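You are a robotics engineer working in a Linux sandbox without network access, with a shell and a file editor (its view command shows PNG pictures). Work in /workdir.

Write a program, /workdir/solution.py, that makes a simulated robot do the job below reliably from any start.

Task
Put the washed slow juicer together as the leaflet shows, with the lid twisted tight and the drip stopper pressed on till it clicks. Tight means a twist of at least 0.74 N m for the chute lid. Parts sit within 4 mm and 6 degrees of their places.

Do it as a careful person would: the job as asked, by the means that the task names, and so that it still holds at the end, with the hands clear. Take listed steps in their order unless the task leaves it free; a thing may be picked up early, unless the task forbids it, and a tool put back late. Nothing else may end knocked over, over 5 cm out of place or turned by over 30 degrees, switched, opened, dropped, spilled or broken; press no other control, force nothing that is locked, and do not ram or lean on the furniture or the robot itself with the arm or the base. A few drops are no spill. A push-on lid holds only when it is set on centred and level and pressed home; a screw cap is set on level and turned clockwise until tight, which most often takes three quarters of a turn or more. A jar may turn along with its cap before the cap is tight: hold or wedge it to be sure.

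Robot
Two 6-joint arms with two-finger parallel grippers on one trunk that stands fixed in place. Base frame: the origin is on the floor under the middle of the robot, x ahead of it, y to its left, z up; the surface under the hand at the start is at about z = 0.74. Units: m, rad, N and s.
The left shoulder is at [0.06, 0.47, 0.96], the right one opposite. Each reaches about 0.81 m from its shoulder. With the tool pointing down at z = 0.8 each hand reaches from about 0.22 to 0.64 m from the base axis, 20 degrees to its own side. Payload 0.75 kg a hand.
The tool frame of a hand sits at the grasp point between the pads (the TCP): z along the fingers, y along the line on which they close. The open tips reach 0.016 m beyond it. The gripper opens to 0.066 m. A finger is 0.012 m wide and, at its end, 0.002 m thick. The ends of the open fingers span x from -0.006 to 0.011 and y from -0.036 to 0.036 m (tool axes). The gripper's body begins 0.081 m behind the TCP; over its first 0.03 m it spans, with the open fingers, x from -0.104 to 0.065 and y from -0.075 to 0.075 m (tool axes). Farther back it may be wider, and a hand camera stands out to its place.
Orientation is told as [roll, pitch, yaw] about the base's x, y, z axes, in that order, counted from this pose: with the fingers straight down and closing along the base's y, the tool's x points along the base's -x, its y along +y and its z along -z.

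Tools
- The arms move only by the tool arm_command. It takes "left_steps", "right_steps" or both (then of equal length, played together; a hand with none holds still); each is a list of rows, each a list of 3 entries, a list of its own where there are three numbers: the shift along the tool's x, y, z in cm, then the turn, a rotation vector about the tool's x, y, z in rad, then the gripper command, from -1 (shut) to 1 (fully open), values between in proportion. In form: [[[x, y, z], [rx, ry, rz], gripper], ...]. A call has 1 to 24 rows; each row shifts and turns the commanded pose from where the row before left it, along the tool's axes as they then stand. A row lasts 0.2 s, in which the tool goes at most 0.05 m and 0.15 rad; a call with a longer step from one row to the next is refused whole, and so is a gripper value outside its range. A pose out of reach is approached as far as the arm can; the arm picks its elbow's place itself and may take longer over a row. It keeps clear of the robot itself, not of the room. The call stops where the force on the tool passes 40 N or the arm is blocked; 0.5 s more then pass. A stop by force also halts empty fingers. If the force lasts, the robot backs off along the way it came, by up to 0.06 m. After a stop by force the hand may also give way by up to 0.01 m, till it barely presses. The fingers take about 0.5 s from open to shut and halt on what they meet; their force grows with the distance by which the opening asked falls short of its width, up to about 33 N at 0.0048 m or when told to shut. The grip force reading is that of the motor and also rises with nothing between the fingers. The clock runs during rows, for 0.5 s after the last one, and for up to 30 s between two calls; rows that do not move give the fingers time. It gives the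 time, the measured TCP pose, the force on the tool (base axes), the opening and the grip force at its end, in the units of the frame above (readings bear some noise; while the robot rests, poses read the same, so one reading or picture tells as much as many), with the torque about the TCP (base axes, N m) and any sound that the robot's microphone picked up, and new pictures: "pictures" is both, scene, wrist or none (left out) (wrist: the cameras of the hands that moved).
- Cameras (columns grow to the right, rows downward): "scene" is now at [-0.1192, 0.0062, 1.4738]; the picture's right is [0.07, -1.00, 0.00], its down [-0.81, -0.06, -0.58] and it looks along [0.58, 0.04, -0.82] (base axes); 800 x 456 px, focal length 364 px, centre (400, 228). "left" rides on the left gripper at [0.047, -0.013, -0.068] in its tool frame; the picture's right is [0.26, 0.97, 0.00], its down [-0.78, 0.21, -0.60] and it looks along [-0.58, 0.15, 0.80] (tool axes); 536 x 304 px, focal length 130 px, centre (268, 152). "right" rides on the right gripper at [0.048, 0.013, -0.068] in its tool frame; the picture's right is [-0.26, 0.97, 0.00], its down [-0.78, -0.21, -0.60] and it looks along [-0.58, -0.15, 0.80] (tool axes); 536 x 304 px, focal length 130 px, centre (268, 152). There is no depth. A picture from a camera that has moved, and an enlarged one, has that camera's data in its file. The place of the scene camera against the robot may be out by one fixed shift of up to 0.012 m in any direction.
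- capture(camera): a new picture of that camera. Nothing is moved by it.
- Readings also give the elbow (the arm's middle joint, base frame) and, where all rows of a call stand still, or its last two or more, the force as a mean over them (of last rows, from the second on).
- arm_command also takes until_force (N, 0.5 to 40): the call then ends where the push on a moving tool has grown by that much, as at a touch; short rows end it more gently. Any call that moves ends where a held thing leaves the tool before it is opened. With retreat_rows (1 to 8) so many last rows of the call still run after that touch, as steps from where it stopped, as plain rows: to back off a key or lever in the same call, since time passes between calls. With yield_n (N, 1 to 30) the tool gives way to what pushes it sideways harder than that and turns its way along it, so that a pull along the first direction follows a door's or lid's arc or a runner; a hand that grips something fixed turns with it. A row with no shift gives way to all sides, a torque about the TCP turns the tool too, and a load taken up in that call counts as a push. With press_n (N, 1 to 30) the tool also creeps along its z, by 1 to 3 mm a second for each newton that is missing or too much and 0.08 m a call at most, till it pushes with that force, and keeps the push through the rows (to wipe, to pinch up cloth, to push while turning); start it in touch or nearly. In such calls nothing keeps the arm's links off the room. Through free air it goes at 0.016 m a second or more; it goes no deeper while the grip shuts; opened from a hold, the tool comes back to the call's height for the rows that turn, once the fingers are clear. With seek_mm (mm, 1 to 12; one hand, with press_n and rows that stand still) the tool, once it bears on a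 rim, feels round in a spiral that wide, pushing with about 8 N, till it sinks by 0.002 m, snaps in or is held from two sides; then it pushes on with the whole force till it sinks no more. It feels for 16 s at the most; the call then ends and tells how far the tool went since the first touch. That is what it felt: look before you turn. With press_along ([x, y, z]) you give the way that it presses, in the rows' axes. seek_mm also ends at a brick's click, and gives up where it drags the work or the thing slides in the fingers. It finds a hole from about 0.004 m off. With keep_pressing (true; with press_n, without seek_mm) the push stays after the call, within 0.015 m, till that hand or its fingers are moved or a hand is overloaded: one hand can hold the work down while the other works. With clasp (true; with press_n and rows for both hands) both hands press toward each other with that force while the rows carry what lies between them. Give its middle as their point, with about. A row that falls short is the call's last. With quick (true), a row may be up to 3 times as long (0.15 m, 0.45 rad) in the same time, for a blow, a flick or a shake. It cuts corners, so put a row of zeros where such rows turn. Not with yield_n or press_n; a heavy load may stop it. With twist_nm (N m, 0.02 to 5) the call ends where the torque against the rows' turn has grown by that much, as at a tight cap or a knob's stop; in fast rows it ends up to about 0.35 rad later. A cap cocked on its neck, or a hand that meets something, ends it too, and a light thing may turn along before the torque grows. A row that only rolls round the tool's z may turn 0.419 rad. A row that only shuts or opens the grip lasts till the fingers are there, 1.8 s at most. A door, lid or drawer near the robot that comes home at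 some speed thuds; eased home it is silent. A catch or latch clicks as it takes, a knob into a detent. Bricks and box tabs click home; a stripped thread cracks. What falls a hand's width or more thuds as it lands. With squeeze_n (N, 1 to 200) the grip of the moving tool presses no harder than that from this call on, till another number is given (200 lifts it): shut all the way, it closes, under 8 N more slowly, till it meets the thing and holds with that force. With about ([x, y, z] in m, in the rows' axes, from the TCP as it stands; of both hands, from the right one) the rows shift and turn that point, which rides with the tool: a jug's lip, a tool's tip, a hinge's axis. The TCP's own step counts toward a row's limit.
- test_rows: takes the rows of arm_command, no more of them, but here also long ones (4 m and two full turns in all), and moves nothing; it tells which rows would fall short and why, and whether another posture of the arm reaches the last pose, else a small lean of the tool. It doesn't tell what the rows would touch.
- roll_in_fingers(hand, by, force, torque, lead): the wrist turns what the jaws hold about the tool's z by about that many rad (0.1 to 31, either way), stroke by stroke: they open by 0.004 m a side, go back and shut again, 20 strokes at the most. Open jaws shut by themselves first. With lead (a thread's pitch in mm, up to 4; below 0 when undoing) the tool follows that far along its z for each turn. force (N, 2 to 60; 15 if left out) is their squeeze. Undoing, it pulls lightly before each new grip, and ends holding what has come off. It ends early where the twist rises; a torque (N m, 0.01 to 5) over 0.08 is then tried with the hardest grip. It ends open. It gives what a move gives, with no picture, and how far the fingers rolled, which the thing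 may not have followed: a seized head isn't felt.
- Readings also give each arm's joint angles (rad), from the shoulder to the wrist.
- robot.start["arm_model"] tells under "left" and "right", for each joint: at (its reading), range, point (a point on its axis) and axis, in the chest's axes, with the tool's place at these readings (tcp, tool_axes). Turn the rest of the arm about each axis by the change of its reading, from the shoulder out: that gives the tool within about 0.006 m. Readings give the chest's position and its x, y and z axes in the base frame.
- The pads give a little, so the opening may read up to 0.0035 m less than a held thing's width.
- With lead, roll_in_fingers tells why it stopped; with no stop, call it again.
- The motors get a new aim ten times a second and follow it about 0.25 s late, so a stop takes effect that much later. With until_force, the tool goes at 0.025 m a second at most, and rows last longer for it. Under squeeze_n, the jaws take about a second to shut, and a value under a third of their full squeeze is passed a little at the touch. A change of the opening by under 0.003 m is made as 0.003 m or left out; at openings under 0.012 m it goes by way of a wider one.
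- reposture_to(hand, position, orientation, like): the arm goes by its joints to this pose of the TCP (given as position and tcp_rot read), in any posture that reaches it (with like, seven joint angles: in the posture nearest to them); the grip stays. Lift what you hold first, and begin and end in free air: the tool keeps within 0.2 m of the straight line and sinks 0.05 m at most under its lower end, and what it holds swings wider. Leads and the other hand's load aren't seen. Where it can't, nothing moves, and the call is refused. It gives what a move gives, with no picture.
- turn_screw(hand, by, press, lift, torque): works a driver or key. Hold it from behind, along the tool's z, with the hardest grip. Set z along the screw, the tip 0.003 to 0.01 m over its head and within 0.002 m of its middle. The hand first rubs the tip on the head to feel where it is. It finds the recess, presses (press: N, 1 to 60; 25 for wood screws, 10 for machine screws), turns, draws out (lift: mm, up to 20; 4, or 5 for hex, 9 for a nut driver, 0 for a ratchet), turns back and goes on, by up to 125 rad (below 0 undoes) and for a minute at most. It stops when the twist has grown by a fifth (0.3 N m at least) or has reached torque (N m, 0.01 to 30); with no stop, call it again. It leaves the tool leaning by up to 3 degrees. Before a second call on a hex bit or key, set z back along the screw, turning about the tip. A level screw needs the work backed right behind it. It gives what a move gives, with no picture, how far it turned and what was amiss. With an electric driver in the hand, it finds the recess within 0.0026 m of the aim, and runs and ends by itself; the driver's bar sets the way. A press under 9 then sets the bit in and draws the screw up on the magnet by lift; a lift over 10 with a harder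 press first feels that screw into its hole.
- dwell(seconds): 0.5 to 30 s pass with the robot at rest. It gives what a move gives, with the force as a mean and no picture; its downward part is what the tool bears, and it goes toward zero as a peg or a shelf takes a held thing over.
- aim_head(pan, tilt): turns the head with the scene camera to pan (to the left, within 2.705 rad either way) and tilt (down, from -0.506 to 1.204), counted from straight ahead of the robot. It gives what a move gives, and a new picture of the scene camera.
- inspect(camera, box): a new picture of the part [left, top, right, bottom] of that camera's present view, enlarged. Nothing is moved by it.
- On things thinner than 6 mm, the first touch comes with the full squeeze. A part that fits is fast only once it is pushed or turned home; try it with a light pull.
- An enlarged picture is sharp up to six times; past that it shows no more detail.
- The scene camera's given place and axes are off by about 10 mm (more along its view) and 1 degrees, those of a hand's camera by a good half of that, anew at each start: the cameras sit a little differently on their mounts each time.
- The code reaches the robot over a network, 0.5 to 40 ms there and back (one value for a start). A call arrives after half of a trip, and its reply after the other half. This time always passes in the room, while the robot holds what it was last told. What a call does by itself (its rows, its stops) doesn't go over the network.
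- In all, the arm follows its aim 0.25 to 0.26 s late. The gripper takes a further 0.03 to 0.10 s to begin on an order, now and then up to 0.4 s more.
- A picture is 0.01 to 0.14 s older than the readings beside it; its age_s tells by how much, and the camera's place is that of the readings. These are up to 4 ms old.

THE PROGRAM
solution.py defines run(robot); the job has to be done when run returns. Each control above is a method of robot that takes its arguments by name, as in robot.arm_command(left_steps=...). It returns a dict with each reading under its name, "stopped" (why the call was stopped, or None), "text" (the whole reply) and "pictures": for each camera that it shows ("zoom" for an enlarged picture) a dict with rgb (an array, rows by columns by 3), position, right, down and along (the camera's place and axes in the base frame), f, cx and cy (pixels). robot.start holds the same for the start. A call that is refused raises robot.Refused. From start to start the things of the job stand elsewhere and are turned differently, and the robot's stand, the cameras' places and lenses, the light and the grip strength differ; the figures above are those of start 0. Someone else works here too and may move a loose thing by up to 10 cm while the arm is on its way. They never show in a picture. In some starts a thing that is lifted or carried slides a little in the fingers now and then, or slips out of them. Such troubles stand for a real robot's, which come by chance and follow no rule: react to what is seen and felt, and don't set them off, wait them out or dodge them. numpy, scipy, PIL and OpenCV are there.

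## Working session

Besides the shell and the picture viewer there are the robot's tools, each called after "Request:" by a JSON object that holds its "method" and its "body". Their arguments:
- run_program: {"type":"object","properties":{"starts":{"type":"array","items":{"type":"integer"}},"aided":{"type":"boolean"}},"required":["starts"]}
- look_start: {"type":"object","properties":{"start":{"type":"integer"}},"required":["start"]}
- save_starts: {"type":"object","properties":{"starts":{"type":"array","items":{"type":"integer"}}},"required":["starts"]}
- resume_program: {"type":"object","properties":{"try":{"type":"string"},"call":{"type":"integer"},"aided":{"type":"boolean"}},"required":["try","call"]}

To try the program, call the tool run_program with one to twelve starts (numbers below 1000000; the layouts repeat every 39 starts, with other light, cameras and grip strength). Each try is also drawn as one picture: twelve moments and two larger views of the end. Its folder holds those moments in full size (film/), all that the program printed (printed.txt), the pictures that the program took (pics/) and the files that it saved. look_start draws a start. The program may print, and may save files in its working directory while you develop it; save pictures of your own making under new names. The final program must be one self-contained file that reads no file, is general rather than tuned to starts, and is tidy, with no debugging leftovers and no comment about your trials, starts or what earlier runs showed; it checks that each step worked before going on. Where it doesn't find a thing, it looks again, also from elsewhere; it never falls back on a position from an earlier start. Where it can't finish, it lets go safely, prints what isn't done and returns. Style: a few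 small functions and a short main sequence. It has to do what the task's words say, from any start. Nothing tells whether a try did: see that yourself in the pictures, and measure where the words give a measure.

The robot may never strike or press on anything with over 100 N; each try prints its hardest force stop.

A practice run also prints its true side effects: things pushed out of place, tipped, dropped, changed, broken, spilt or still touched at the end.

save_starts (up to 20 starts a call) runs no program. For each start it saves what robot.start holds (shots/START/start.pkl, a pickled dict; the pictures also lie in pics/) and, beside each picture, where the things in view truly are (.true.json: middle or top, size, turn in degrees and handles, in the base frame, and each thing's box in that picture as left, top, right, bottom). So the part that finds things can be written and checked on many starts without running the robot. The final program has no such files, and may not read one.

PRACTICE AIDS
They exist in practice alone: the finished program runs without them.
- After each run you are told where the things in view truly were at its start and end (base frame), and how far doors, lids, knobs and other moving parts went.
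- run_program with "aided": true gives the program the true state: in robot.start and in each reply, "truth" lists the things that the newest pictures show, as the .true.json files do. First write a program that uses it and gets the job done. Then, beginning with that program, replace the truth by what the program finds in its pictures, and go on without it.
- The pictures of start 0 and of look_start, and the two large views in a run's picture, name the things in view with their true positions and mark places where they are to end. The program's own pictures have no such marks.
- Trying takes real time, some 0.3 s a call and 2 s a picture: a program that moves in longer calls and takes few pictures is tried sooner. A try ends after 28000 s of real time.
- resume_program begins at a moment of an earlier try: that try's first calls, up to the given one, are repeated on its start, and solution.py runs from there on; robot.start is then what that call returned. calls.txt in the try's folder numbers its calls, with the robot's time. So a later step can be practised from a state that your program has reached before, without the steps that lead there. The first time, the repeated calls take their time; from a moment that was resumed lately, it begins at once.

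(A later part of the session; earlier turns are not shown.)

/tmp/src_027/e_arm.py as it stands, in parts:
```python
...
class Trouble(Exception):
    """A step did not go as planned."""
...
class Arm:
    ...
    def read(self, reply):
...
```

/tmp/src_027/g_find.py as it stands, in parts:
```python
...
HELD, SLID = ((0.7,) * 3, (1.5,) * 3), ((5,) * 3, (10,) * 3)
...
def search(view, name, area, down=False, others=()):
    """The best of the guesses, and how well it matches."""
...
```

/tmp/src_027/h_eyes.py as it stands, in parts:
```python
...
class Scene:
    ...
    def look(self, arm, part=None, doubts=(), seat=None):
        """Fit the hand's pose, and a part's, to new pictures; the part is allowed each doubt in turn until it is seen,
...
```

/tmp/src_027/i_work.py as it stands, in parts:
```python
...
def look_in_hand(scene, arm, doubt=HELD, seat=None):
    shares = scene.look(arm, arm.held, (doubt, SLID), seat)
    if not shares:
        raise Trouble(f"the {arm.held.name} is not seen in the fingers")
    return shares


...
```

```bash
cd /workdir; awk '$1>=340 && $1<=420' runs/027_start96/log.txt | cut -c1-250 | head -110
```

```text
340 363s   fit bask:0.97 beak:0.90 f:0.80 f:0.77 | hand [-0.  -0.1  0.4 -0.  -0.1 -0.1] basket [-0. -0.  0. -0.  0. -0.] 0.3s
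340 363s      per view [['basket 364 0.95'], ['basket 606 0.98']]
340 363s       basket 323.0 263.0 z-0.0 t0.0 y-0 | true 337 267 z0..68 t0 y-166
341 366s   glide l x1 miss [ 0.  -0.5  0.2] 0.2deg F [1.3 0.1 3.5] Mz -0.02 w23.2
342 367s - grasp w3.2 g28.0 0.0s
343 368s   glide l x1 miss [0.4 0.2 0.2] 0.1deg F [-0.8 -0.2 -5.1] Mz -0.01 w3.2
345 368s   fit bask:0.97 f:0.85 f:0.72 | hand [-0.2  0.1 -0.1  0.1 -0.1  0. ] basket [-0.6  0.2 -0.1 -0.2  0.1  0. ] 0.3s
345 368s      per view [['basket 357 0.96'], ['basket 713 0.97']]
345 368s       basket 322.0 263.1 z39.9 t0.3 y-0 | true 336 267 z40..108 t0 y-167
345 368s - pick_up  2.5s
346 372s    ! arm_command stopped in row 6 (left hand): the held thing left the tool; the commanded pose is now the measured one
346 372s TROUBLE in set_down Stopped the left arm was stopped: stopped in row 6 (left hand): the held thing left the tool; the commanded pose is now the measured one
347 373s - lose basket 0.0s
349 376s   glide l x1 miss [ 1.1 -0.8  1.2] 0.2deg F [-0.7 -1.2 -4.4] Mz 0.05 w11.2
350 379s   travel l miss 2
350 379s - clear_hands  0.1s
352 379s - trace basket ['0.95 basket 395.6 316.2 z-0.0 t0.0 y-0'] | true 410 320 z0..68 t0 y-160 0.9s
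353 379s   fit bask:0.98 | basket [-0.  0. -0. -0.  0. -0.] 0.2s
353 379s       basket 395.6 316.2 z-0.0 t0.0 y-0 | true 410 320 z0..68 t0 y-160
353 379s   fit bask:0.98 | basket [ 0.   0.  -0.1 -0.   0.  -0. ] 0.2s
353 379s       basket 395.7 316.3 z-0.1 t0.1 y-0 | true 410 320 z0..68 t0 y-160
353 379s - choose basket 395.6 316.2 z-0.0 t0.0 y-0 0.6s
354 379s   fit bask:0.98 | basket [ 0.  0. -0. -0.  0. -0.] 0.2s
354 379s       basket 395.6 316.2 z-0.0 t0.0 y-0 | true 410 320 z0..68 t0 y-160
354 379s - confirm True basket 395.6 316.2 z-0.0 t0.0 y-0 0.4s
355 379s   fit base:0.68 drum:0.71 | base [ 0. -0.  0. -0.  0. -0.] drum [-0.   0.1 -0.1  0.   0.   0. ] 0.3s
355 379s       base 500.8 68.4 z0.0 t0.0 y-90 | true 514 72 z0..182 t0 y-90
355 379s       drum 515.0 65.8 z121.3 t0.3 y-91 | true 529 70 z120..200 t0 y-91
355 379s - take_stock basket misfit [ 281.  -125.5    0. ] | true 410 320 z0..68 t0 y-160 | base base 500.8 68.4 z0.0 t0.0 y-90 true 514 72 z0..182 t0 y-90 3.6s
355 379s PLAN basket left lean 22 flip 0 pinch 1 cost 8.9 drop 20 4.6s
355 379s - plan_part  4.6s
356 390s   travel l miss 3
358 390s   fit bask:0.96 f:0.83 | hand [-0.3  0.1 -0.5 -0.1 -0.1 -0. ] basket [ 0.1  0.1 -0.1 -0.   0.  -0. ] 0.3s
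358 390s      per view [['basket 357 0.95'], ['basket 580 0.98']]
358 390s       basket 395.7 316.3 z-0.1 t0.0 y-0 | true 410 320 z0..68 t0 y-160
360 390s   fit bask:0.96 f:0.88 | hand [ 0.1  0.1  0.4 -0.   0.  -0. ] basket [-0. -0.  0. -0.  0. -0.] 0.3s
360 390s      per view [['basket 354 0.93'], ['basket 579 0.98']]
360 390s       basket 395.6 316.3 z-0.1 t0.0 y-0 | true 410 320 z0..68 t0 y-160
361 393s   glide l x1 miss [-0.3  0.5  0.5] 0.1deg F [ 0.9 -1.2  3.6] Mz -0.02 w23.2
362 394s - grasp w2.8 g28.4 0.0s
363 396s   glide l x1 miss [ 0.2 -1.3  0.1] 0.3deg F [ 0.6 -0.4 -6.2] Mz -0.08 w3.2
365 396s   fit bask:0.64 f:0.85 | hand [-0.3  0.2  0.8 -0.   0.  -0.1] basket [-3.6 -0.4 -3.3 -0.7  2.1  0. ] 0.3s
365 396s      per view [['basket 358 0.08'], ['basket 637 0.96']]
365 396s       basket 393.5 317.4 z35.8 t2.1 y0 | true 409 323 z30..103 t2 y-162
365 396s   fit bask:0.64 f:0.93 | hand [ 0.2  3.4  3.3 -0.6  0.5  0.6] basket [-6.2 -3.5  0.2 -1.6  2.4  0. ] 0.3s
365 396s      per view [['basket 356 0.08'], ['basket 635 0.96']]
365 396s       basket 393.6 317.4 z35.7 t2.1 y-0 | true 409 323 z30..103 t2 y-162
365 396s TROUBLE in pick_up Trouble the basket is not seen in the fingers
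368 398s   fit bask:0.96 f:0.76 | hand [-0.3  0.1  0.8  0.4 -0.   0.1] basket [ 1.   2.4 -7.   1.6 -1.5 -0. ] 0.3s
368 398s      per view [['basket 358 0.95'], ['basket 662 0.97']]
368 398s       basket 396.2 318.7 z33.0 t2.1 y-0 | true 410 323 z31..103 t2 y-162
369 400s   glide l x1 miss [0.6 0.3 1.1] 0.3deg F [-0.3 -0.5 -6.3] Mz -0.09 w2.8
370 402s   travel l miss 4
372 402s   fit beak:0.78 bask:0.96 f:0.90 f:0.77 | hand [ 0.7 -0.   0.3 -0.   0.   0.1] basket [-0.3 -0.5 -0.1 -0.3  0.2 -0. ] 0.4s
372 402s      per view [['basket 361 0.96'], ['basket 746 0.97']]
372 402s       basket 302.4 223.7 z28.4 t0.5 y-18 | true 316 228 z28..97 t0 y-179
373 405s   glide l x1 miss [-0.7 -1.8 -1.1] 0.4deg F [1.2 1.3 5. ] Mz 0.0 w2.8
376 408s   glide l x1 miss [-0.9 -1.8 -0.7] 0.4deg F [-0.4  0.3 -5.1] Mz -0.02 w12.0
376 408s - put_aside  1.9s
377 412s   travel l miss 4
377 412s - clear_hands  2.1s
380 412s   fit base:0.68 drum:0.71 | base [ 0.  0.  0. -0.  0.  0.] drum [-0.   0.1 -0.1  0.  -0.   0. ] 0.3s
380 412s       base 500.8 68.4 z0.0 t0.0 y-90 | true 514 72 z0..182 t0 y-90
380 412s       drum 515.0 65.8 z121.3 t0.3 y-91 | true 529 70 z120..200 t0 y-91
380 412s - take_stock basket misfit [ 273.4 -125.7    0.3] | true 317 227 z0..68 t0 y-179 | base base 500.8 68.4 z0.0 t0.0 y-90 true 514 72 z0..182 t0 y-90 1.2s
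380 412s PLAN basket left lean 22 flip 0 pinch 1 cost 9.0 drop 20 5.3s
380 412s - plan_part  5.4s
381 422s   travel l miss 7
383 422s   fit push:0.89 beak:0.76 bask:0.54 | hand [-0.6  0.9  0.7 -0.4  0.1 -0.1] basket [ 4.  -1.9  0.1 -0.  -0.   0. ] 0.3s
383 422s      per view [['basket 402 0.96'], ['basket 340 0.05']]
383 422s       basket 304.6 219.7 z-0.1 t0.3 y-18 | true 343 175 z0..68 t0 y-179
383 422s - lose basket 0.0s
383 422s TROUBLE in pick_up Trouble the basket is not where it was
385 426s   glide l x1 miss [-1.  -1.  -0.4] 0.6deg F [ 1.  -0.6 -4.4] Mz 0.03 w28.0
386 429s   travel l miss 2
386 429s - clear_hands  0.2s
388 429s - trace basket ['0.93 basket 332.2 165.5 z-0.0 t0.0 y-0'] | true 346 170 z0..68 t0 y-179 0.9s
389 429s   fit bask:0.96 | basket [ 0.  0.  0. -0.  0. -0.] 0.2s
389 429s       basket 332.2 165.5 z0.0 t0.0 y-0 | true 346 170 z0..68 t0 y-179
389 429s   fit bask:0.96 | basket [-0.1 -0.   0.2 -0.   0.   0. ] 0.2s
389 429s       basket 332.1 165.5 z0.2 t0.0 y0 | true 346 170 z0..68 t0 y-179
389 429s - choose basket 332.2 165.5 z0.0 t0.0 y-0 0.7s
390 429s   fit bask:0.96 | basket [-0. -0.  0. -0.  0. -0.] 0.2s
390 429s       basket 332.2 165.5 z0.0 t0.0 y-0 | true 346 170 z0..68 t0 y-179
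390 429s - confirm True basket 332.2 165.5 z0.0 t0.0 y-0 0.4s
391 429s   fit base:0.66 drum:0.72 | base [ 0.  0.  0.  0.  0. -0.] drum [ 0.   0.1 -0.1  0.  -0.  -0. ] 0.3s
391 429s       base 500.8 68.4 z0.0 t0.0 y-90 | true 514 72 z0..182 t0 y-90
391 429s       drum 515.1 65.8 z121.2 t0.3 y-91 | true 529 70 z120..200 t0 y-91
391 429s - take_stock basket misfit [ 217.6 -125.4    0. ] | true 346 170 z0..68 t0 y-179 | base base 500.8 68.4 z0.0 t0.0 y-90 true 514 72 z0..182 t0 y-90 3.7s
391 429s PLAN basket left lean 22 flip 0 pinch 1 cost 8.8 drop 20 5.2s
391 429s - plan_part  5.2s
392 442s   travel l miss 5
394 442s   fit push:0.86 siev:0.95 pot:0.20 base:0.68 beak:0.81 bask:0.96 f:0.75 f:0.89 | hand [ 0.4  0.1 -0.1 -0.  -0.1 -0.1] basket [-0.  -0.   0.1  0.   0.  -0. ] 0.7s
394 442s      per view [['basket 370 0.95'], ['basket 619 0.97']]
394 442s       basket 332.1 165.5 z0.1 t0.0 y-0 | true 346 170 z0..68 t0 y-179
396 442s   fit push:0.86 siev:0.96 pot:0.15 base:0.66 beak:0.81 bask:0.95 f:0.80 f:0.89 | hand [ 0.  -0.3  0.4  0.  -0.   0. ] basket [-0.1  0.   0.1 -0.   0.  -0. ] 0.6s
396 442s      per view [['basket 372 0.95'], ['basket 619 0.95']]
396 442s       basket 332.1 165.5 z0.2 t0.0 y-0 | true 346 170 z0..68 t0 y-179
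397 446s   glide l x1 miss [-1.  -0.1  0.9] 0.1deg F [ 2.  -0.8  3.2] Mz 0.0 w24.0
398 447s - grasp w3.2 g27.8 0.0s
399 448s   glide l x1 miss [ 1.  -1.2  1.8] 0.4deg F [-0.8 -0.2 -5.4] Mz -0.05 w3.2
401 448s   fit base:0.64 beak:0.74 bask:0.96 siev:0.95 f:0.80 f:0.73 | hand [-0.1  0.1  0.2 -0.   0.   0. ] basket [-0.2  0.7  0.  -0.1  0.1  0. ] 0.6s
401 448s      per view [['basket 353 0.94'], ['basket 738 0.96']]
401 448s       basket 331.1 167.8 z38.1 t0.2 y-0 | true 345 172 z38..106 t0 y-180
401 448s - pick_up  3.5s
402 453s   travel l miss 2
404 453s   fit seal:0.73 cage:0.61 base:0.80 drum:0.73 bask:0.95 stop:1.00 siev:0.40 f:0.67 | hand [-0.4 -0.1 -0.6 -0.2 -0.1  0. ] basket [ 0.   0.2 -0.3  0.1 -0.2 -0. ] 0.8s
404 453s      per view [['basket 314 0.93'], ['basket 430 0.96']]
404 453s       basket 526.2 68.3 z210.0 t0.7 y65 | true 540 72 z209..278 t1 y-115
404 453s - line_up basket (88, 0, 3) misfit [ 1.3 84.6  0.7] 1.3s
```

```bash
cd /workdir; for d in runs/027_start*; do echo "== $d"; awk '/STATE lid/{p=1} /STATE hopper/{p=0} p' $d/log.txt | python3 -c "
import sys,re
o=[];last=''
for l in sys.stdin:
    m=re.search(r'lid .*true.* z(\d+)\.\.\d+ t\d+ y(-?\d+)',l)
    if m and 'take_stock' not in l: last='y'+m.group(2)+'z'+m.group(1)
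    if 'bear 22' in l: o.append(last); m0=l.split('M [')[1].split(']')[0].split(',')[2]; nxt=1
    elif 'glide' in l and o and nxt: o.append('(%s>%s %s)'%(m0.strip(),l.split('Mz')[1].split()[0],re.search(r'([\d.]+)deg',l).group(1))); nxt=0
    if 'turn_lid True' in l: o.append('T')
    if 'DONE' in l: o.append(l.split()[-1])
print(' '.join(o))"; done
```

```text
== runs/027_start79
y-61z190 (0.08>0.22 0.3) y-110z189 (0.1>-0.28 3.5) T y-152z188 (0.24>-0.19 46.8) T y-152
== runs/027_start80
y-128z190 (-0.27>0.33 0.6) y-174z189 (-0.01>-0.11 1.5) T y141z188 (-0.04>-0.19 46.8) T y141
== runs/027_start82
y-125z190 (-0.07>0.31 0.8) y-171z189 (-0.06>0.84 0.9) y140z188 (0.08>-0.36 22.5) T y131z188 (0.06>-0.23 43.8) T y130
== runs/027_start83
y50z190 (0.1>0.18 0.2) y2z189 (-0.15>0.11 4.4) T y-41z188 (-0.09>-0.24 46.6) T y-41
== runs/027_start85
y-143z190 (-0.12>0.21 1.0) y172z189 (-0.11>0.99 1.6) y126z188 (-0.07>-0.17 41.9) T y126z188 (0.15>-0.13 33.2) T y127
== runs/027_start87
y147z190 (-0.18>0.3 0.8) y101z189 (0.16>1.19 1.2) y56z188 (0.17>-0.08 47.1) T y57z188 (0.04>-0.12 46.4) T y57
== runs/027_start91
y167z190 (0.09>0.23 0.5) y120z189 (0.19>-0.17 3.2) T y77z188 (0.16>-0.25 35.6) T y76
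== runs/027_start92
y-88z190 (0.08>0.28 0.5) y-135z189 (-0.15>0.96 1.2) y-179z188 (0.42>-0.11 18.5) y-179z188 (0.24>-0.18 24.8) T y-179z188 (0.08>-0.28 45.0) T y-177
== runs/027_start94
y-125z190 (-0.09>0.34 0.4) y-173z189 (0.02>-0.18 4.6) T y144z188 (0.22>-0.19 37.9) T y144
== runs/027_start96
y-13z190 (-0.11>0.22 0.4) y-59z189 (-0.03>-0.09 1.9) T y-103z188 (-0.03>-0.19 31.4) T y-102
```

```bash
cd /workdir; python3 - <<'E'
def sub(f,a,b):
    s=open(f).read(); assert s.count(a)==1,(f,a,s.count(a)); open(f,'w').write(s.replace(a,b))
sub('src/i_work.py','''    shares = scene.look(arm, arm.held, (doubt, SLID), seat)
    if not shares:
        raise Trouble(f"the {arm.held.name} is not seen in the fingers")
    return shares
''','''    """Look at the held part, twice if need be: it may slide just as the pictures are taken."""
    for _ in range(2):
        if shares := scene.look(arm, arm.held, (doubt, SLID), seat):
            return shares
    raise Trouble(f"the {arm.held.name} is not seen in the fingers")
''')
E
python3 dev/build.py main_log; cp -r src /tmp/src_028
```

```text
(no output)
```

Request:
{"method": "run_program", "body": {"starts": [97,117,120,123,125,127,128,129,132,134], "aided": true}}

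```text
start 97: the program ran to its end; ended at 664 s after 627 calls; force stops 0; side effects: none; picture: runs/028_start97/film.png
truly, at the start (base frame, m): juicer motor base middle [0.563, 0.016, 0.831], turned -85.0 degrees; juice beaker middle [0.502, -0.198, 0.782], turned -110.0 degrees; pulp pot middle [0.385, -0.17, 0.782], turned 142.0 degrees; froth sieve middle [0.344, -0.367, 0.753], turned 52.0 degrees; juicer drum middle [0.595, 0.251, 0.78], turned -94.0 degrees; shaft seal middle [0.364, 0.209, 0.745], turned 91.0 degrees; wiper cage middle [0.532, 0.449, 0.773], turned 121.0 degrees; strainer basket middle [0.373, 0.438, 0.774], turned 131.0 degrees; juicer auger middle [0.646, -0.373, 0.778], turned -133.0 degrees; fruit hopper middle [0.486, -0.402, 0.763], turned 97.0 degrees; fruit pusher middle [0.402, -0.26, 0.786], turned -66.0 degrees; drip stopper middle [0.4, 0.092, 0.749], turned -129.0 degrees; chute lid middle [0.697, -0.22, 0.777], turned -71.0 degrees
truly, at the end (base frame, m): juicer motor base middle [0.563, 0.016, 0.831], turned -85.0 degrees; juice beaker middle [0.494, 0.08, 0.794], turned 163.0 degrees; pulp pot middle [0.507, -0.06, 0.794], turned 147.0 degrees; froth sieve middle [0.494, 0.08, 0.836], turned 3.0 degrees; juicer drum middle [0.577, 0.016, 0.9], turned -85.0 degrees; shaft seal middle [0.587, 0.019, 0.871], turned -108.0 degrees; wiper cage middle [0.587, 0.019, 0.899], turned -13.0 degrees; strainer basket middle [0.588, 0.02, 0.9], turned -113.0 degrees; fruit hopper middle [0.588, 0.018, 1.014], turned -138.0 degrees; fruit pusher middle [0.588, 0.018, 1.002], turned -163.0 degrees; drip stopper middle [0.508, 0.072, 0.895], turned -111.0 degrees; chute lid middle [0.587, 0.019,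 0.965], turned -162.0 degrees
The juicer is put together.

start 117: the program ran to its end; ended at 1562 s after 692 calls; force stops 1, the hardest at 41 N; side effects: none; picture: runs/028_start117/film.png
truly, at the start (base frame, m): juicer motor base middle [0.466, 0.007, 0.831], turned -78.0 degrees; juice beaker middle [0.324, -0.361, 0.782], turned -112.0 degrees; pulp pot middle [0.418, -0.271, 0.782], turned -81.0 degrees; froth sieve middle [0.295, -0.214, 0.753], turned 96.0 degrees; juicer drum middle [0.489, 0.238, 0.78], turned -90.0 degrees; shaft seal middle [0.268, 0.168, 0.745], turned -39.0 degrees; wiper cage middle [0.455, 0.417, 0.773], turned -9.0 degrees; strainer basket middle [0.315, 0.44, 0.774], turned -11.0 degrees; juicer auger middle [0.591, -0.358, 0.778], turned 65.0 degrees; fruit hopper middle [0.454, -0.444, 0.763], turned -109.0 degrees; fruit pusher middle [0.286, 0.017, 0.786], turned 72.0 degrees; drip stopper middle [0.232, 0.099, 0.749], turned -14.0 degrees; chute lid middle [0.579, -0.224, 0.777], turned -93.0 degrees
truly, at the end (base frame, m): juicer motor base middle [0.471, 0.018, 0.831], turned -87.0 degrees; juice beaker middle [0.404, 0.084, 0.794], turned 173.0 degrees; pulp pot middle [0.413, -0.057, 0.795], turned -58.0 degrees; froth sieve middle [0.405, 0.085, 0.836], turned 34.0 degrees; juicer drum middle [0.487, 0.017, 0.9], turned -87.0 degrees; shaft seal middle [0.496, 0.019, 0.871], turned 78.0 degrees; wiper cage middle [0.496, 0.019, 0.899], turned -112.0 degrees; strainer basket middle [0.497, 0.02, 0.9], turned -122.0 degrees; fruit hopper middle [0.454, -0.444, 0.763], turned -109.0 degrees; fruit pusher middle [0.286, 0.017, 0.786], turned 72.0 degrees; drip stopper middle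 [0.42, 0.075, 0.895], turned 151.0 degrees; chute lid middle [0.497, 0.019, 0.965], turned 173.0 degrees
Stopped: the left arm was stopped: stopped in row 10 (left hand): the force on the tool passed its limit at 41 N (the readings are from after the stop); the commanded pose is now the measured one; the base is not to be found. Not done: lid, hopper, pusher.

start 120: the program ran to its end; ended at 495 s after 389 calls; force stops 0; side effects: none; picture: runs/028_start120/film.png
truly, at the start (base frame, m): juicer motor base middle [0.467, 0.038, 0.831], turned -94.0 degrees; juice beaker middle [0.657, -0.285, 0.782], turned -21.0 degrees; pulp pot middle [0.358, -0.167, 0.782], turned 154.0 degrees; froth sieve middle [0.269, -0.011, 0.753], turned 176.0 degrees; juicer drum middle [0.457, 0.302, 0.78], turned -88.0 degrees; shaft seal middle [0.293, 0.335, 0.745], turned 17.0 degrees; wiper cage middle [0.454, 0.467, 0.773], turned -78.0 degrees; strainer basket middle [0.281, 0.492, 0.774], turned 142.0 degrees; juicer auger middle [0.495, -0.305, 0.778], turned -90.0 degrees; fruit hopper middle [0.377, -0.332, 0.763], turned 17.0 degrees; fruit pusher middle [0.246, -0.325, 0.786], turned -42.0 degrees; drip stopper middle [0.226, 0.318, 0.749], turned -163.0 degrees; chute lid middle [0.49, -0.16, 0.777], turned -90.0 degrees
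truly, at the end (base frame, m): juicer motor base middle [0.467, 0.038, 0.831], turned -94.0 degrees; juice beaker middle [0.41, 0.111, 0.794], turned 16.0 degrees; pulp pot middle [0.399, -0.028, 0.795], turned 156.0 degrees; froth sieve middle [0.409, 0.11, 0.836], turned -158.0 degrees; juicer drum middle [0.481, 0.036, 0.9], turned -93.0 degrees; shaft seal middle [0.491, 0.037, 0.871], turned 151.0 degrees; wiper cage middle [0.492, 0.036, 0.899], turned -75.0 degrees; strainer basket middle [0.492, 0.035, 0.903], turned 9.0 degrees; juicer auger middle [0.495, -0.305, 0.778], turned -90.0 degrees; fruit hopper middle [0.377, -0.332, 0.763], turned 17.0 degrees; fruit pusher middle [0.246, -0.325, 0.786], turned -42.0 degrees; drip stopper middle [0.42, 0.101, 0.895], turned -39.0 degrees; chute lid middle [0.49, -0.16, 0.777], turned -90.0 degrees
Stopped: no grasp takes the basket to its place. Not done: basket, auger, lid, hopper, pusher.

start 123: the program ran to its end; ended at 728 s after 712 calls; force stops 1, the hardest at 40 N; side effects: none; picture: runs/028_start123/film.png
truly, at the start (base frame, m): juicer motor base middle [0.493, -0.04, 0.831], turned -90.0 degrees; juice beaker middle [0.301, -0.123, 0.782], turned -64.0 degrees; pulp pot middle [0.557, -0.406, 0.782], turned -178.0 degrees; froth sieve middle [0.278, -0.256, 0.753], turned -156.0 degrees; juicer drum middle [0.483, 0.169, 0.78], turned -92.0 degrees; shaft seal middle [0.317, 0.15, 0.745], turned -6.0 degrees; wiper cage middle [0.495, 0.414, 0.773], turned -1.0 degrees; strainer basket middle [0.267, 0.322, 0.774], turned -172.0 degrees; juicer auger middle [0.528, -0.502, 0.778], turned 100.0 degrees; fruit hopper middle [0.293, -0.434, 0.763], turned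 -87.0 degrees; fruit pusher middle [0.375, -0.303, 0.786], turned -16.0 degrees; drip stopper middle [0.263, 0.134, 0.749], turned -25.0 degrees; chute lid middle [0.511, -0.25, 0.777], turned -92.0 degrees; lid middle [0.805, -0.555, 0.866], turned -98.0 degrees
truly, at the end (base frame, m): juicer motor base middle [0.492, -0.038, 0.831], turned -92.0 degrees; juice beaker middle [0.432, 0.034, 0.794], turned -47.0 degrees; pulp pot middle [0.427, -0.105, 0.794], turned -174.0 degrees; froth sieve middle [0.433, 0.035, 0.836], turned -104.0 degrees; juicer drum middle [0.507, -0.04, 0.9], turned -91.0 degrees; shaft seal middle [0.517, -0.039, 0.871], turned -78.0 degrees; wiper cage middle [0.517, -0.039, 0.899], turned 44.0 degrees; strainer basket middle [0.517, -0.038, 0.9], turned -44.0 degrees; juicer auger middle [0.517, -0.039, 0.914], turned 121.0 degrees; fruit hopper middle [0.518, -0.038, 1.014], turned 81.0 degrees; fruit pusher middle [0.518, -0.037, 1.002], turned -87.0 degrees; drip stopper middle [0.444, 0.023, 0.895], turned 36.0 degrees; chute lid middle [0.517, -0.038, 0.965], turned 158.0 degrees
The juicer is put together.

start 125: the program ran to its end; ended at 639 s after 623 calls; force stops 0; side effects: none; picture: runs/028_start125/film.png
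truly, at the start (base frame, m): juicer motor base middle [0.494, 0.023, 0.831], turned -90.0 degrees; juice beaker middle [0.49, -0.186, 0.782], turned -123.0 degrees; pulp pot middle [0.402, -0.146, 0.782], turned 176.0 degrees; froth sieve middle [0.299, -0.047, 0.753], turned -86.0 degrees; juicer drum middle [0.429, 0.285, 0.78], turned -92.0 degrees; shaft seal middle [0.296, 0.297, 0.745], turned -135.0 degrees; wiper cage middle [0.512, 0.5, 0.773], turned -89.0 degrees; strainer basket middle [0.366, 0.459, 0.774], turned 131.0 degrees; juicer auger middle [0.236, -0.32, 0.778], turned -23.0 degrees; fruit hopper middle [0.396, -0.321, 0.763], turned -85.0 degrees; fruit pusher middle [0.216, -0.222, 0.786], turned 104.0 degrees; drip stopper middle [0.259, 0.121, 0.749], turned -50.0 degrees; chute lid middle [0.652, -0.202, 0.777], turned 151.0 degrees
truly, at the end (base frame, m): juicer motor base middle [0.494, 0.023, 0.831], turned -90.0 degrees; juice beaker middle [0.432, 0.093, 0.794], turned 148.0 degrees; pulp pot middle [0.431, -0.048, 0.794], turned -178.0 degrees; froth sieve middle [0.431, 0.092, 0.836], turned -57.0 degrees; juicer drum middle [0.508, 0.022, 0.9], turned -90.0 degrees; shaft seal middle [0.518, 0.023, 0.871], turned 13.0 degrees; wiper cage middle [0.518, 0.024, 0.899], turned -82.0 degrees; strainer basket middle [0.519, 0.024, 0.9], turned 29.0 degrees; fruit hopper middle [0.517, 0.024, 1.014], turned 48.0 degrees; fruit pusher middle [0.517, 0.024, 1.002], turned -11.0 degrees; drip stopper middle [0.444, 0.083, 0.895], turned 42.0 degrees; chute lid middle [0.518, 0.023, 0.965], turned 102.0 degrees
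The juicer is put together.

start 127: the program ran to its end; ended at 690 s after 679 calls; force stops 0; side effects: none; picture: runs/028_start127/film.png
truly, at the start (base frame, m): juicer motor base middle [0.521, 0.011, 0.831], turned -99.0 degrees; juice beaker middle [0.418, -0.174, 0.782], turned 54.0 degrees; pulp pot middle [0.296, -0.112, 0.782], turned 136.0 degrees; froth sieve middle [0.265, -0.325, 0.753], turned -7.0 degrees; juicer drum middle [0.523, 0.263, 0.78], turned -90.0 degrees; shaft seal middle [0.267, 0.169, 0.745], turned -42.0 degrees; wiper cage middle [0.528, 0.496, 0.773], turned 17.0 degrees; strainer basket middle [0.342, 0.353, 0.774], turned 40.0 degrees; juicer auger middle [0.642, -0.406, 0.778], turned 38.0 degrees; fruit hopper middle [0.389, -0.329, 0.763], turned 71.0 degrees; fruit pusher middle [0.502, -0.329, 0.786], turned 87.0 degrees; drip stopper middle [0.362, 0.195, 0.749], turned -20.0 degrees; chute lid middle [0.669, -0.243, 0.777], turned -120.0 degrees
truly, at the end (base frame, m): juicer motor base middle [0.521, 0.011, 0.831], turned -99.0 degrees; juice beaker middle [0.469, 0.089, 0.794], turned -68.0 degrees; pulp pot middle [0.449, -0.048, 0.794], turned 122.0 degrees; froth sieve middle [0.468, 0.088, 0.836], turned 123.0 degrees; juicer drum middle [0.534, 0.007, 0.9], turned -99.0 degrees; shaft seal middle [0.545, 0.007, 0.871], turned 123.0 degrees; strainer basket middle [0.545, 0.007, 0.9], turned 148.0 degrees; fruit hopper middle [0.545, 0.009, 1.014], turned 14.0 degrees; fruit pusher middle [0.544, 0.009, 1.002], turned 13.0 degrees; drip stopper middle [0.48, 0.077, 0.895], turned -34.0 degrees; chute lid middle [0.544, 0.007, 0.965], turned 133.0 degrees
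The juicer is put together.

start 128: the program ran to its end; ended at 757 s after 697 calls; force stops 0; side effects: none; picture: runs/028_start128/film.png
truly, at the start (base frame, m): juicer motor base middle [0.503, -0.003, 0.831], turned -89.0 degrees; juice beaker middle [0.4, -0.237, 0.782], turned 94.0 degrees; pulp pot middle [0.313, -0.315, 0.782], turned -65.0 degrees; froth sieve middle [0.283, -0.063, 0.753], turned -66.0 degrees; juicer drum middle [0.481, 0.234, 0.78], turned 95.0 degrees; shaft seal middle [0.205, 0.231, 0.745], turned 170.0 degrees; wiper cage middle [0.442, 0.435, 0.773], turned 29.0 degrees; strainer basket middle [0.298, 0.175, 0.774], turned 6.0 degrees; juicer auger middle [0.663, -0.417, 0.778], turned -177.0 degrees; fruit hopper middle [0.396, -0.517, 0.763], turned -178.0 degrees; fruit pusher middle [0.279, -0.425, 0.786], turned 86.0 degrees; drip stopper middle [0.208, 0.144, 0.749], turned -129.0 degrees; chute lid middle [0.573, -0.248, 0.777], turned 102.0 degrees
truly, at the end (base frame, m): juicer motor base middle [0.503, -0.003, 0.831], turned -89.0 degrees; juice beaker middle [0.439, 0.065, 0.794], turned 140.0 degrees; pulp pot middle [0.441, -0.074, 0.794], turned -22.0 degrees; froth sieve middle [0.44, 0.065, 0.836], turned -47.0 degrees; juicer drum middle [0.518, -0.004, 0.9], turned -89.0 degrees; shaft seal middle [0.528, -0.003, 0.871], turned -52.0 degrees; wiper cage middle [0.528, -0.003, 0.899], turned -142.0 degrees; strainer basket middle [0.529, -0.003, 0.9], turned -135.0 degrees; fruit hopper middle [0.529, -0.002, 1.014], turned -14.0 degrees; fruit pusher middle [0.529, -0.001, 1.002], turned -147.0 degrees; drip stopper middle [0.452, 0.055, 0.895], turned -63.0 degrees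; chute lid middle [0.528, -0.002, 0.965], turned 66.0 degrees
The juicer is put together.

start 129: the program ran to its end; ended at 624 s after 601 calls; force stops 0; side effects: none; picture: runs/028_start129/film.png
truly, at the start (base frame, m): juicer motor base middle [0.464, -0.049, 0.831], turned -90.0 degrees; juice beaker middle [0.261, -0.141, 0.782], turned -118.0 degrees; pulp pot middle [0.331, -0.267, 0.782], turned -156.0 degrees; froth sieve middle [0.238, -0.27, 0.753], turned 166.0 degrees; juicer drum middle [0.485, 0.182, 0.78], turned -92.0 degrees; shaft seal middle [0.289, 0.137, 0.745], turned -178.0 degrees; wiper cage middle [0.544, 0.399, 0.773], turned -35.0 degrees; strainer basket middle [0.302, 0.378, 0.774], turned -143.0 degrees; juicer auger middle [0.517, -0.438, 0.778], turned -99.0 degrees; fruit hopper middle [0.276, -0.443, 0.763], turned 164.0 degrees; fruit pusher middle [0.439, -0.325, 0.786], turned -137.0 degrees; drip stopper middle [0.251, 0.016, 0.749], turned 118.0 degrees; chute lid middle [0.679, -0.261, 0.777], turned -148.0 degrees
truly, at the end (base frame, m): juicer motor base middle [0.402, -0.103, 0.831], turned -95.0 degrees; juice beaker middle [0.346, -0.028, 0.794], turned -142.0 degrees; pulp pot middle [0.333, -0.168, 0.794], turned -167.0 degrees; froth sieve middle [0.347, -0.03, 0.836], turned 155.0 degrees; juicer drum middle [0.416, -0.105, 0.9], turned -95.0 degrees; shaft seal middle [0.426, -0.105, 0.871], turned -143.0 degrees; wiper cage middle [0.426, -0.104, 0.899], turned -29.0 degrees; strainer basket middle [0.426, -0.103, 0.9], turned -66.0 degrees; fruit hopper middle [0.427, -0.104, 1.014], turned 110.0 degrees; fruit pusher middle [0.428, -0.103, 1.002], turned -147.0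 degrees; drip stopper middle [0.358, -0.038, 0.895], turned -121.0 degrees; chute lid middle [0.426, -0.104, 0.965], turned 147.0 degrees
The juicer is put together.

start 132: the program ran to its end; ended at 654 s after 601 calls; force stops 0; side effects: none; picture: runs/028_start132/film.png
truly, at the start (base frame, m): juicer motor base middle [0.413, 0.003, 0.831], turned -93.0 degrees; juice beaker middle [0.342, -0.164, 0.782], turned -90.0 degrees; pulp pot middle [0.359, -0.257, 0.782], turned 88.0 degrees; froth sieve middle [0.239, -0.141, 0.753], turned -80.0 degrees; juicer drum middle [0.43, 0.253, 0.78], turned -127.0 degrees; shaft seal middle [0.242, 0.185, 0.745], turned -59.0 degrees; wiper cage middle [0.517, 0.491, 0.773], turned 71.0 degrees; strainer basket middle [0.358, 0.498, 0.774], turned 168.0 degrees; juicer auger middle [0.672, -0.289, 0.778], turned -87.0 degrees; fruit hopper middle [0.483, -0.481, 0.763], turned 16.0 degrees; fruit pusher middle [0.219, -0.332, 0.786], turned 0.0 degrees; drip stopper middle [0.275, 0.299, 0.749], turned 142.0 degrees; chute lid middle [0.525, -0.242, 0.777], turned 59.0 degrees
truly, at the end (base frame, m): juicer motor base middle [0.413, 0.003, 0.831], turned -93.0 degrees; juice beaker middle [0.353, 0.076, 0.794], turned 176.0 degrees; pulp pot middle [0.347, -0.065, 0.794], turned 102.0 degrees; froth sieve middle [0.354, 0.076, 0.836], turned 175.0 degrees; juicer drum middle [0.427, 0.001, 0.9], turned -93.0 degrees; shaft seal middle [0.437, 0.001, 0.871], turned 64.0 degrees; wiper cage middle [0.438, 0.002, 0.899], turned 46.0 degrees; strainer basket middle [0.438, 0.002, 0.9], turned 50.0 degrees; fruit hopper middle [0.437, 0.003, 1.014], turned 8.0 degrees; fruit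 pusher middle [0.437, 0.004, 1.002], turned -107.0 degrees; drip stopper middle [0.367, 0.066, 0.895], turned 40.0 degrees; chute lid middle [0.437, 0.002, 0.965], turned -42.0 degrees
The juicer is put together.

start 134: the program ran to its end; ended at 635 s after 624 calls; force stops 0; side effects: none; picture: runs/028_start134/film.png
truly, at the start (base frame, m): juicer motor base middle [0.455, -0.032, 0.831], turned -96.0 degrees; juice beaker middle [0.403, -0.239, 0.782], turned 137.0 degrees; pulp pot middle [0.404, -0.327, 0.782], turned 95.0 degrees; froth sieve middle [0.301, -0.221, 0.753], turned -119.0 degrees; juicer drum middle [0.548, 0.221, 0.78], turned -74.0 degrees; shaft seal middle [0.292, -0.12, 0.745], turned 164.0 degrees; wiper cage middle [0.611, 0.454, 0.773], turned 17.0 degrees; strainer basket middle [0.418, 0.426, 0.774], turned 113.0 degrees; juicer auger middle [0.567, -0.451, 0.778], turned 29.0 degrees; fruit hopper middle [0.391, -0.54, 0.763], turned 79.0 degrees; fruit pusher middle [0.267, -0.446, 0.786], turned -65.0 degrees; drip stopper middle [0.298, 0.086, 0.749], turned -20.0 degrees; chute lid middle [0.722, -0.226, 0.777], turned 164.0 degrees
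truly, at the end (base frame, m): juicer motor base middle [0.455, -0.032, 0.831], turned -96.0 degrees; juice beaker middle [0.401, 0.044, 0.794], turned 147.0 degrees; pulp pot middle [0.386, -0.094, 0.794], turned 105.0 degrees; froth sieve middle [0.402, 0.044, 0.836], turned -85.0 degrees; juicer drum middle [0.47, -0.035, 0.9], turned -97.0 degrees; shaft seal middle [0.48, -0.034, 0.871], turned 162.0 degrees; wiper cage middle [0.48, -0.034, 0.899], turned -78.0 degrees; strainer basket middle [0.481, -0.035, 0.9], turned 147.0 degrees; juicer auger middle [0.48, -0.035, 0.914], turned 75.0 degrees; fruit hopper middle [0.481, -0.033, 1.014], turned -136.0 degrees; fruit pusher middle [0.481, -0.032, 1.002], turned 66.0 degrees; drip stopper middle [0.414, 0.034, 0.895], turned -10.0 degrees; chute lid middle [0.48, -0.034, 0.965], turned 95.0 degrees
The juicer is put together.
```

```bash
cd /workdir; awk '/STATE lid/{p=1} p' runs/028_start117/log.txt | grep -v "per view" | cut -c1-250 | sed -e 's/fit .*| hand/fit hand/' | head -110
```

```text
463 489s STATE lid {'arm_command': '203:384s', 'aim_head': '1:3s', 'inspectscene': '166:318s', 'inspectleft': '57:70s', 'inspectright': '36:48s'} cpu 158 mem 276440
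463 489s - clear_hands  0.0s
466 489s   fit base:0.70 drum:0.80 | base [ 0.  0.  0. -0.  0.  0.] drum [ 0.  0. -0.  0. -0. -0.] 0.2s
466 489s       base 456.7 5.2 z0.0 t0.0 y-78 | true 466 7 z0..182 t0 y-78
466 489s       drum 469.9 6.1 z121.0 t0.2 y-78 | true 479 8 z120..200 t0 y-78
466 489s - take_stock lid misfit [ 252.8 -188.     0. ] | true 579 -224 z0..75 t0 y-93 | base base 456.7 5.2 z0.0 t0.0 y-78 true 466 7 z0..182 t0 y-78 1.0s
466 489s PLAN lid right lean 35 flip 0 pinch 0 cost 1.6 drop 0 0.1s
466 489s - plan_part  0.1s
467 495s   travel r miss 4
469 495s   fit hand [-0.3 -0.3 -1.1  0.1 -0.   0.4] lid [ 0.2 -0.1 -0.1 -0.   0.   0. ] 0.2s
469 495s       lid 570.2 -226.1 z-0.1 t0.0 y0 | true 579 -224 z0..75 t0 y-93
471 495s   fit hand [-0.4 -0.2  0.3  0.2 -0.1  0.1] lid [-0.1  0.   0.  -0.   0.  -0. ] 0.2s
471 495s       lid 570.1 -226.1 z-0.1 t0.0 y0 | true 579 -224 z0..75 t0 y-93
472 498s   glide r x1 miss [-0.   0.8  2.3] 0.4deg F [-6.8 -2.7  2.6] Mz 0.06 w66.0
476 500s   trim r x4 miss [ 0.9 -0.4  1.9] 0.6deg F [-0.1  0.7 -3.2] Mz -0.12 w66.0
477 502s - grasp w49.4 g27.5 0.0s
478 504s   glide r x1 miss [2.5 0.1 7. ] 0.7deg F [ 0.9  0.7 -6.8] Mz 0.0 w49.4
480 504s   fit hand [ 0.1 -0.6  0.1  0.1 -0.1 -0. ] lid [-0.8  1.2  0.1  0.1  0.2 -0. ] 0.2s
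480 504s       lid 567.3 -225.7 z32.8 t0.5 y1 | true 576 -224 z33..109 t1 y-92
480 504s - pick_up  1.8s
482 511s   travel r miss 7
484 511s   fit hand [-0.3 -0.5  0.5  0.3 -0.  -0. ] lid [-0. -0.  0.  0.  0. -0.] 0.6s
484 511s       lid 479.6 12.9 z213.5 t1.2 y6 | true 488 15 z212..291 t1 y-87
484 511s - line_up lid (36, 0, 5) misfit [ 2.2 25.5  1.2] 1.1s
485 514s   glide r x1 miss [ 0.7 -0.8  1.4] 0.5deg F [12.8 14.1  1.2] Mz -0.1 w49.4
487 514s   fit hand [0.3 0.1 0.3 0.1 0.1 0. ] lid [ 0. -0. -0.  0. -0.  0.] 0.6s
487 514s       lid 479.5 10.9 z203.1 t0.5 y6 | true 488 13 z203..279 t0 y-87
487 514s - line_up lid (17, 0, 1.3) misfit [ 1.  15.1  0.5] 1.0s
488 516s   glide r x1 miss [ 0.3 -0.5  0. ] 0.1deg F [11.3 12.9  1. ] Mz -0.01 w49.4
489 517s   glide r x1 miss [ 0.3 -0.3 -1.7] 0.1deg F [11.1 12.   2. ] Mz -0.1 w49.2
491 517s   fit hand [ 0.1 -0.2 -0.4  0.   0.1 -0.1] lid [ 0.1 -0.  -0.   0.  -0.1  0. ] 0.6s
491 517s       lid 480.1 10.2 z189.9 t0.1 y6 | true 489 12 z190..265 t0 y-87
494 521s   glide r x1 miss [ 0.2 -0.5 -3.7] 0.5deg F [ 9.  10.9  1.8] Mz -0.1 w59.3
496 521s   fit hand [ 0.1  0.5  0.  -0.  -0.   0.1] lid [ 0.  -0.2  1.6 -0.  -0.1  0. ] 0.6s
496 521s       lid 480.2 10.3 z189.6 t0.1 y-78 | true 489 12 z190..265 t0 y-87
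496 521s - set_down  4.6s
497 527s   travel r miss 5
497 527s - clear_hands  0.1s
500 527s   fit base:0.76 drum:0.74 | base [-0. -0.  0. -0.  0.  0.] drum [-0.2 -0.1 -0.  -0.  -0.1  0.3] 0.2s
500 527s       base 456.7 5.2 z0.0 t0.0 y-78 | true 466 7 z0..182 t0 y-78
500 527s       drum 469.8 6.3 z121.0 t0.1 y-78 | true 479 8 z120..200 t0 y-78
500 527s - take_stock lid misfit [0.3 1.6 0.1] | true 489 12 z190..265 t0 y-87 | base base 456.7 5.2 z0.0 t0.0 y-78 true 466 7 z0..182 t0 y-78 0.8s
500 527s - plan_touch left lean 30 cost 1.1 0.1s
501 532s   travel l miss 6
503 532s   fit hand [-0.3  0.1 -0.5  0.1 -0.   0.1] lid [-0.1 -0.3  0.2 -0.1  0.1  0. ] 0.6s
503 532s       lid 480.0 10.3 z189.8 t0.1 y-78 | true 489 12 z190..265 t0 y-87
505 532s   fit hand [-0.5 -0.1  0.1  0.  -0.2 -0.1] lid [ 0.  0. -0.  0. -0. -0.] 0.7s
505 532s       lid 479.9 10.3 z189.8 t0.1 y-78 | true 489 12 z190..265 t0 y-87
506 536s   glide l x1 miss [ 0.2 -1.6  2.6] 0.6deg F [-9.8 11.  -1.2] Mz 0.13 w66.0
507 537s   trim l x1 miss [-1.1 -0.5  1. ] 0.2deg F [ 7.6 -9.8  0.9] Mz 0.12 w66.0
508 538s   bear 7 F [ 0.6 -0.8  9.6] M [0.07, 0.01, -0.1] dz 1.2
509 540s - grasp w50.2 g27.1 0.0s
510 541s   bear 22 F [ 2.5 -4.1 26.9] M [0.44, -0.12, 0.05] dz 1.1
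511 545s   glide l x1 miss [-0.6  0.1  0.1] 0.6deg F [-12.    8.7  22.9] Mz 0.25 w50.2
513 548s - turn_lid False 0.1s
514 550s   glide l x1 miss [-0.8 -1.4  2.7] 0.5deg F [-9.4 12.8 -2.4] Mz -0.1 w66.0
516 550s   fit hand [-0.6  0.   0.3  0.  -0.2 -0. ] lid [-0.1  0.4 -1.4  0.1  0.  -0. ] 0.6s
516 550s       lid 480.3 10.4 z188.5 t0.0 y-78 | true 489 12 z189..264 t0 y-133
519 554s   trim l x3 miss [-0.3  0.1  1.4] 0.4deg F [ 4.9 -5.7  1.4] Mz -0.07 w66.0
520 555s   bear 7 F [ 4.4 -6.1  9.9] M [0.15, 0.02, 0.05] dz 0.7
521 556s - grasp w49.4 g26.8 0.0s
522 558s   bear 22 F [-5.4  7.1 20.1] M [0.1, -0.48, -0.03] dz 0.7
523 565s   glide l x1 miss [-0.4 -0.9  0.1] 1.2deg F [-8.9  5.2 23.1] Mz 0.93 w49.0
525 567s - turn_lid False 0.1s
526 570s   glide l x1 miss [ 0.5 -0.4  0.1] 0.2deg F [-9.5 11.7 -2.4] Mz -0.09 w66.0
528 570s   fit hand [-0.4  0.1  0.3  0.  -0.2  0. ] lid [-0.2  0.5 -1.   0.1  0.  -0. ] 0.6s
528 570s       lid 480.7 10.8 z187.5 t0.1 y-78 | true 489 13 z188..263 t0 y-177
529 573s   bear 7 F [-3.5  4.3  6.1] M [0.03, -0.13, -0.11] dz 0.7
530 574s - grasp w50.2 g26.3 0.0s
531 576s   bear 22 F [ 5.  -8.2 29.1] M [0.57, -0.07, 0.16] dz 0.6
532 580s    ! arm_command stopped in row 10 (left hand): the torque grew by the amount asked; the commanded pose is now the measured one
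532 580s   glide l x1 miss [ 2.5 -6.2 -0.8] 25.7deg F [ 7.5 -9.   4.6] Mz -0.2 w48.7
534 582s - turn_lid True 0.1s
535 584s   glide l x1 miss [ 1.4 -0.1  1.4] 0.4deg F [-5.3  8.  -0.5] Mz -0.04 w65.8
537 584s   fit hand [-0.2 -0.1 -0.2  0.  -0.1  0.3] lid [-0.6  2.6  0.4  0.1  0.  -0. ] 0.6s
537 584s       lid 483.0 11.9 z187.8 t0.2 y-78 | true 492 14 z188..263 t0 y-180
541 588s   trim l x4 miss [ 0.3  0.2 -0.4] 1.3deg F [ 1.7 -2.2  0.9] Mz -0.02 w65.8
542 590s   bear 7 F [-1.2  0.9  9.2] M [0.03, -0.07, 0.05] dz 0.8
543 591s - grasp w49.9 g27.3 0.0s
544 593s   bear 22 F [ 4.3 -6.1 28.8] M [0.59, -0.11, 0.38] dz 0.5
545 597s    ! arm_command stopped in row 10 (left hand): the force on the tool passed its limit at 41 N (the readings are from after the stop); the commanded pose is now the measured one
545 597s   glide l x1 miss [ -0.6 -11.4  -0.8] 23.5deg F [ 6.7 -5.5  5. ] Mz -0.04 w49.0
545 597s TROUBLE in turn_lid Stopped the left arm was stopped: stopped in row 10 (left hand): the force on the tool passed its limit at 41 N (the readings are from after the stop); the commanded pose is now the measured one
547 600s   glide l x1 miss [-0.3 -0.9  4.6] 0.5deg F [ 10.  -12.4   1.8] Mz 0.03 w58.8
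548 604s   travel l miss 6
548 604s - clear_hands  0.1s
550 604s - lose base 0.0s
550 604s - trace base ['0.33 base 475.8 24.3 z77.7 t98.3 y39'] | true 471 18 z0..182 t0 y-87 55.2s
551 604s   fit base:0.28 | base [ 1.9 -3.5 -6.2  0.3  4.1 -4.1] 0.1s
551 604s       base 483.6 30.6 z77.1 t96.1 y38 | true 471 18 z0..182 t0 y-87
551 604s - choose base 483.6 30.6 z77.1 t96.1 y38 0.4s
552 604s   fit base:0.23 | base [ 2.3  0.3  0.1  1.1 -0.1  2. ] 0.1s
552 604s       base 487.0 31.0 z78.7 t97.0 y41 | true 471 18 z0..182 t0 y-87
552 604s - confirm False base 483.6 30.6 z77.1 t96.1 y38 0.3s
552 604s - find base False False | true 471 18 z0..182 t0 y-87 10.3s
553 648s   travel l miss 3
555 648s   fit hand [ 0.7 -0.  -0.5 -0.   0.3 -0.3] 0.3s
556 648s - find base False False | true 471 18 z0..182 t0 y-87 9.6s
556 648s - find base False False | true 471 18 z0..182 t0 y-87 15.1s
557 676s   travel l miss 3
558 678s   travel r miss 4
560 678s   fit hand [ 0.5  0.3 -0.5 -0.   0.3  0.2] 0.3s
561 678s - find base False False | true 471 18 z0..182 t0 y-87 9.4s
561 678s - find base False False | true 471 18 z0..182 t0 y-87 15.1s
562 706s   travel r miss 2
563 710s   travel l miss 5
565 710s   fit hand [-0.4 -0.1 -0.3  0.1 -0.2  0.5] 0.3s
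566 710s - find base False False | true 471 18 z0..182 t0 y-87 10.4s
566 710s - find base False False | true 471 18 z0..182 t0 y-87 15.7s
567 741s   travel l miss 3
```

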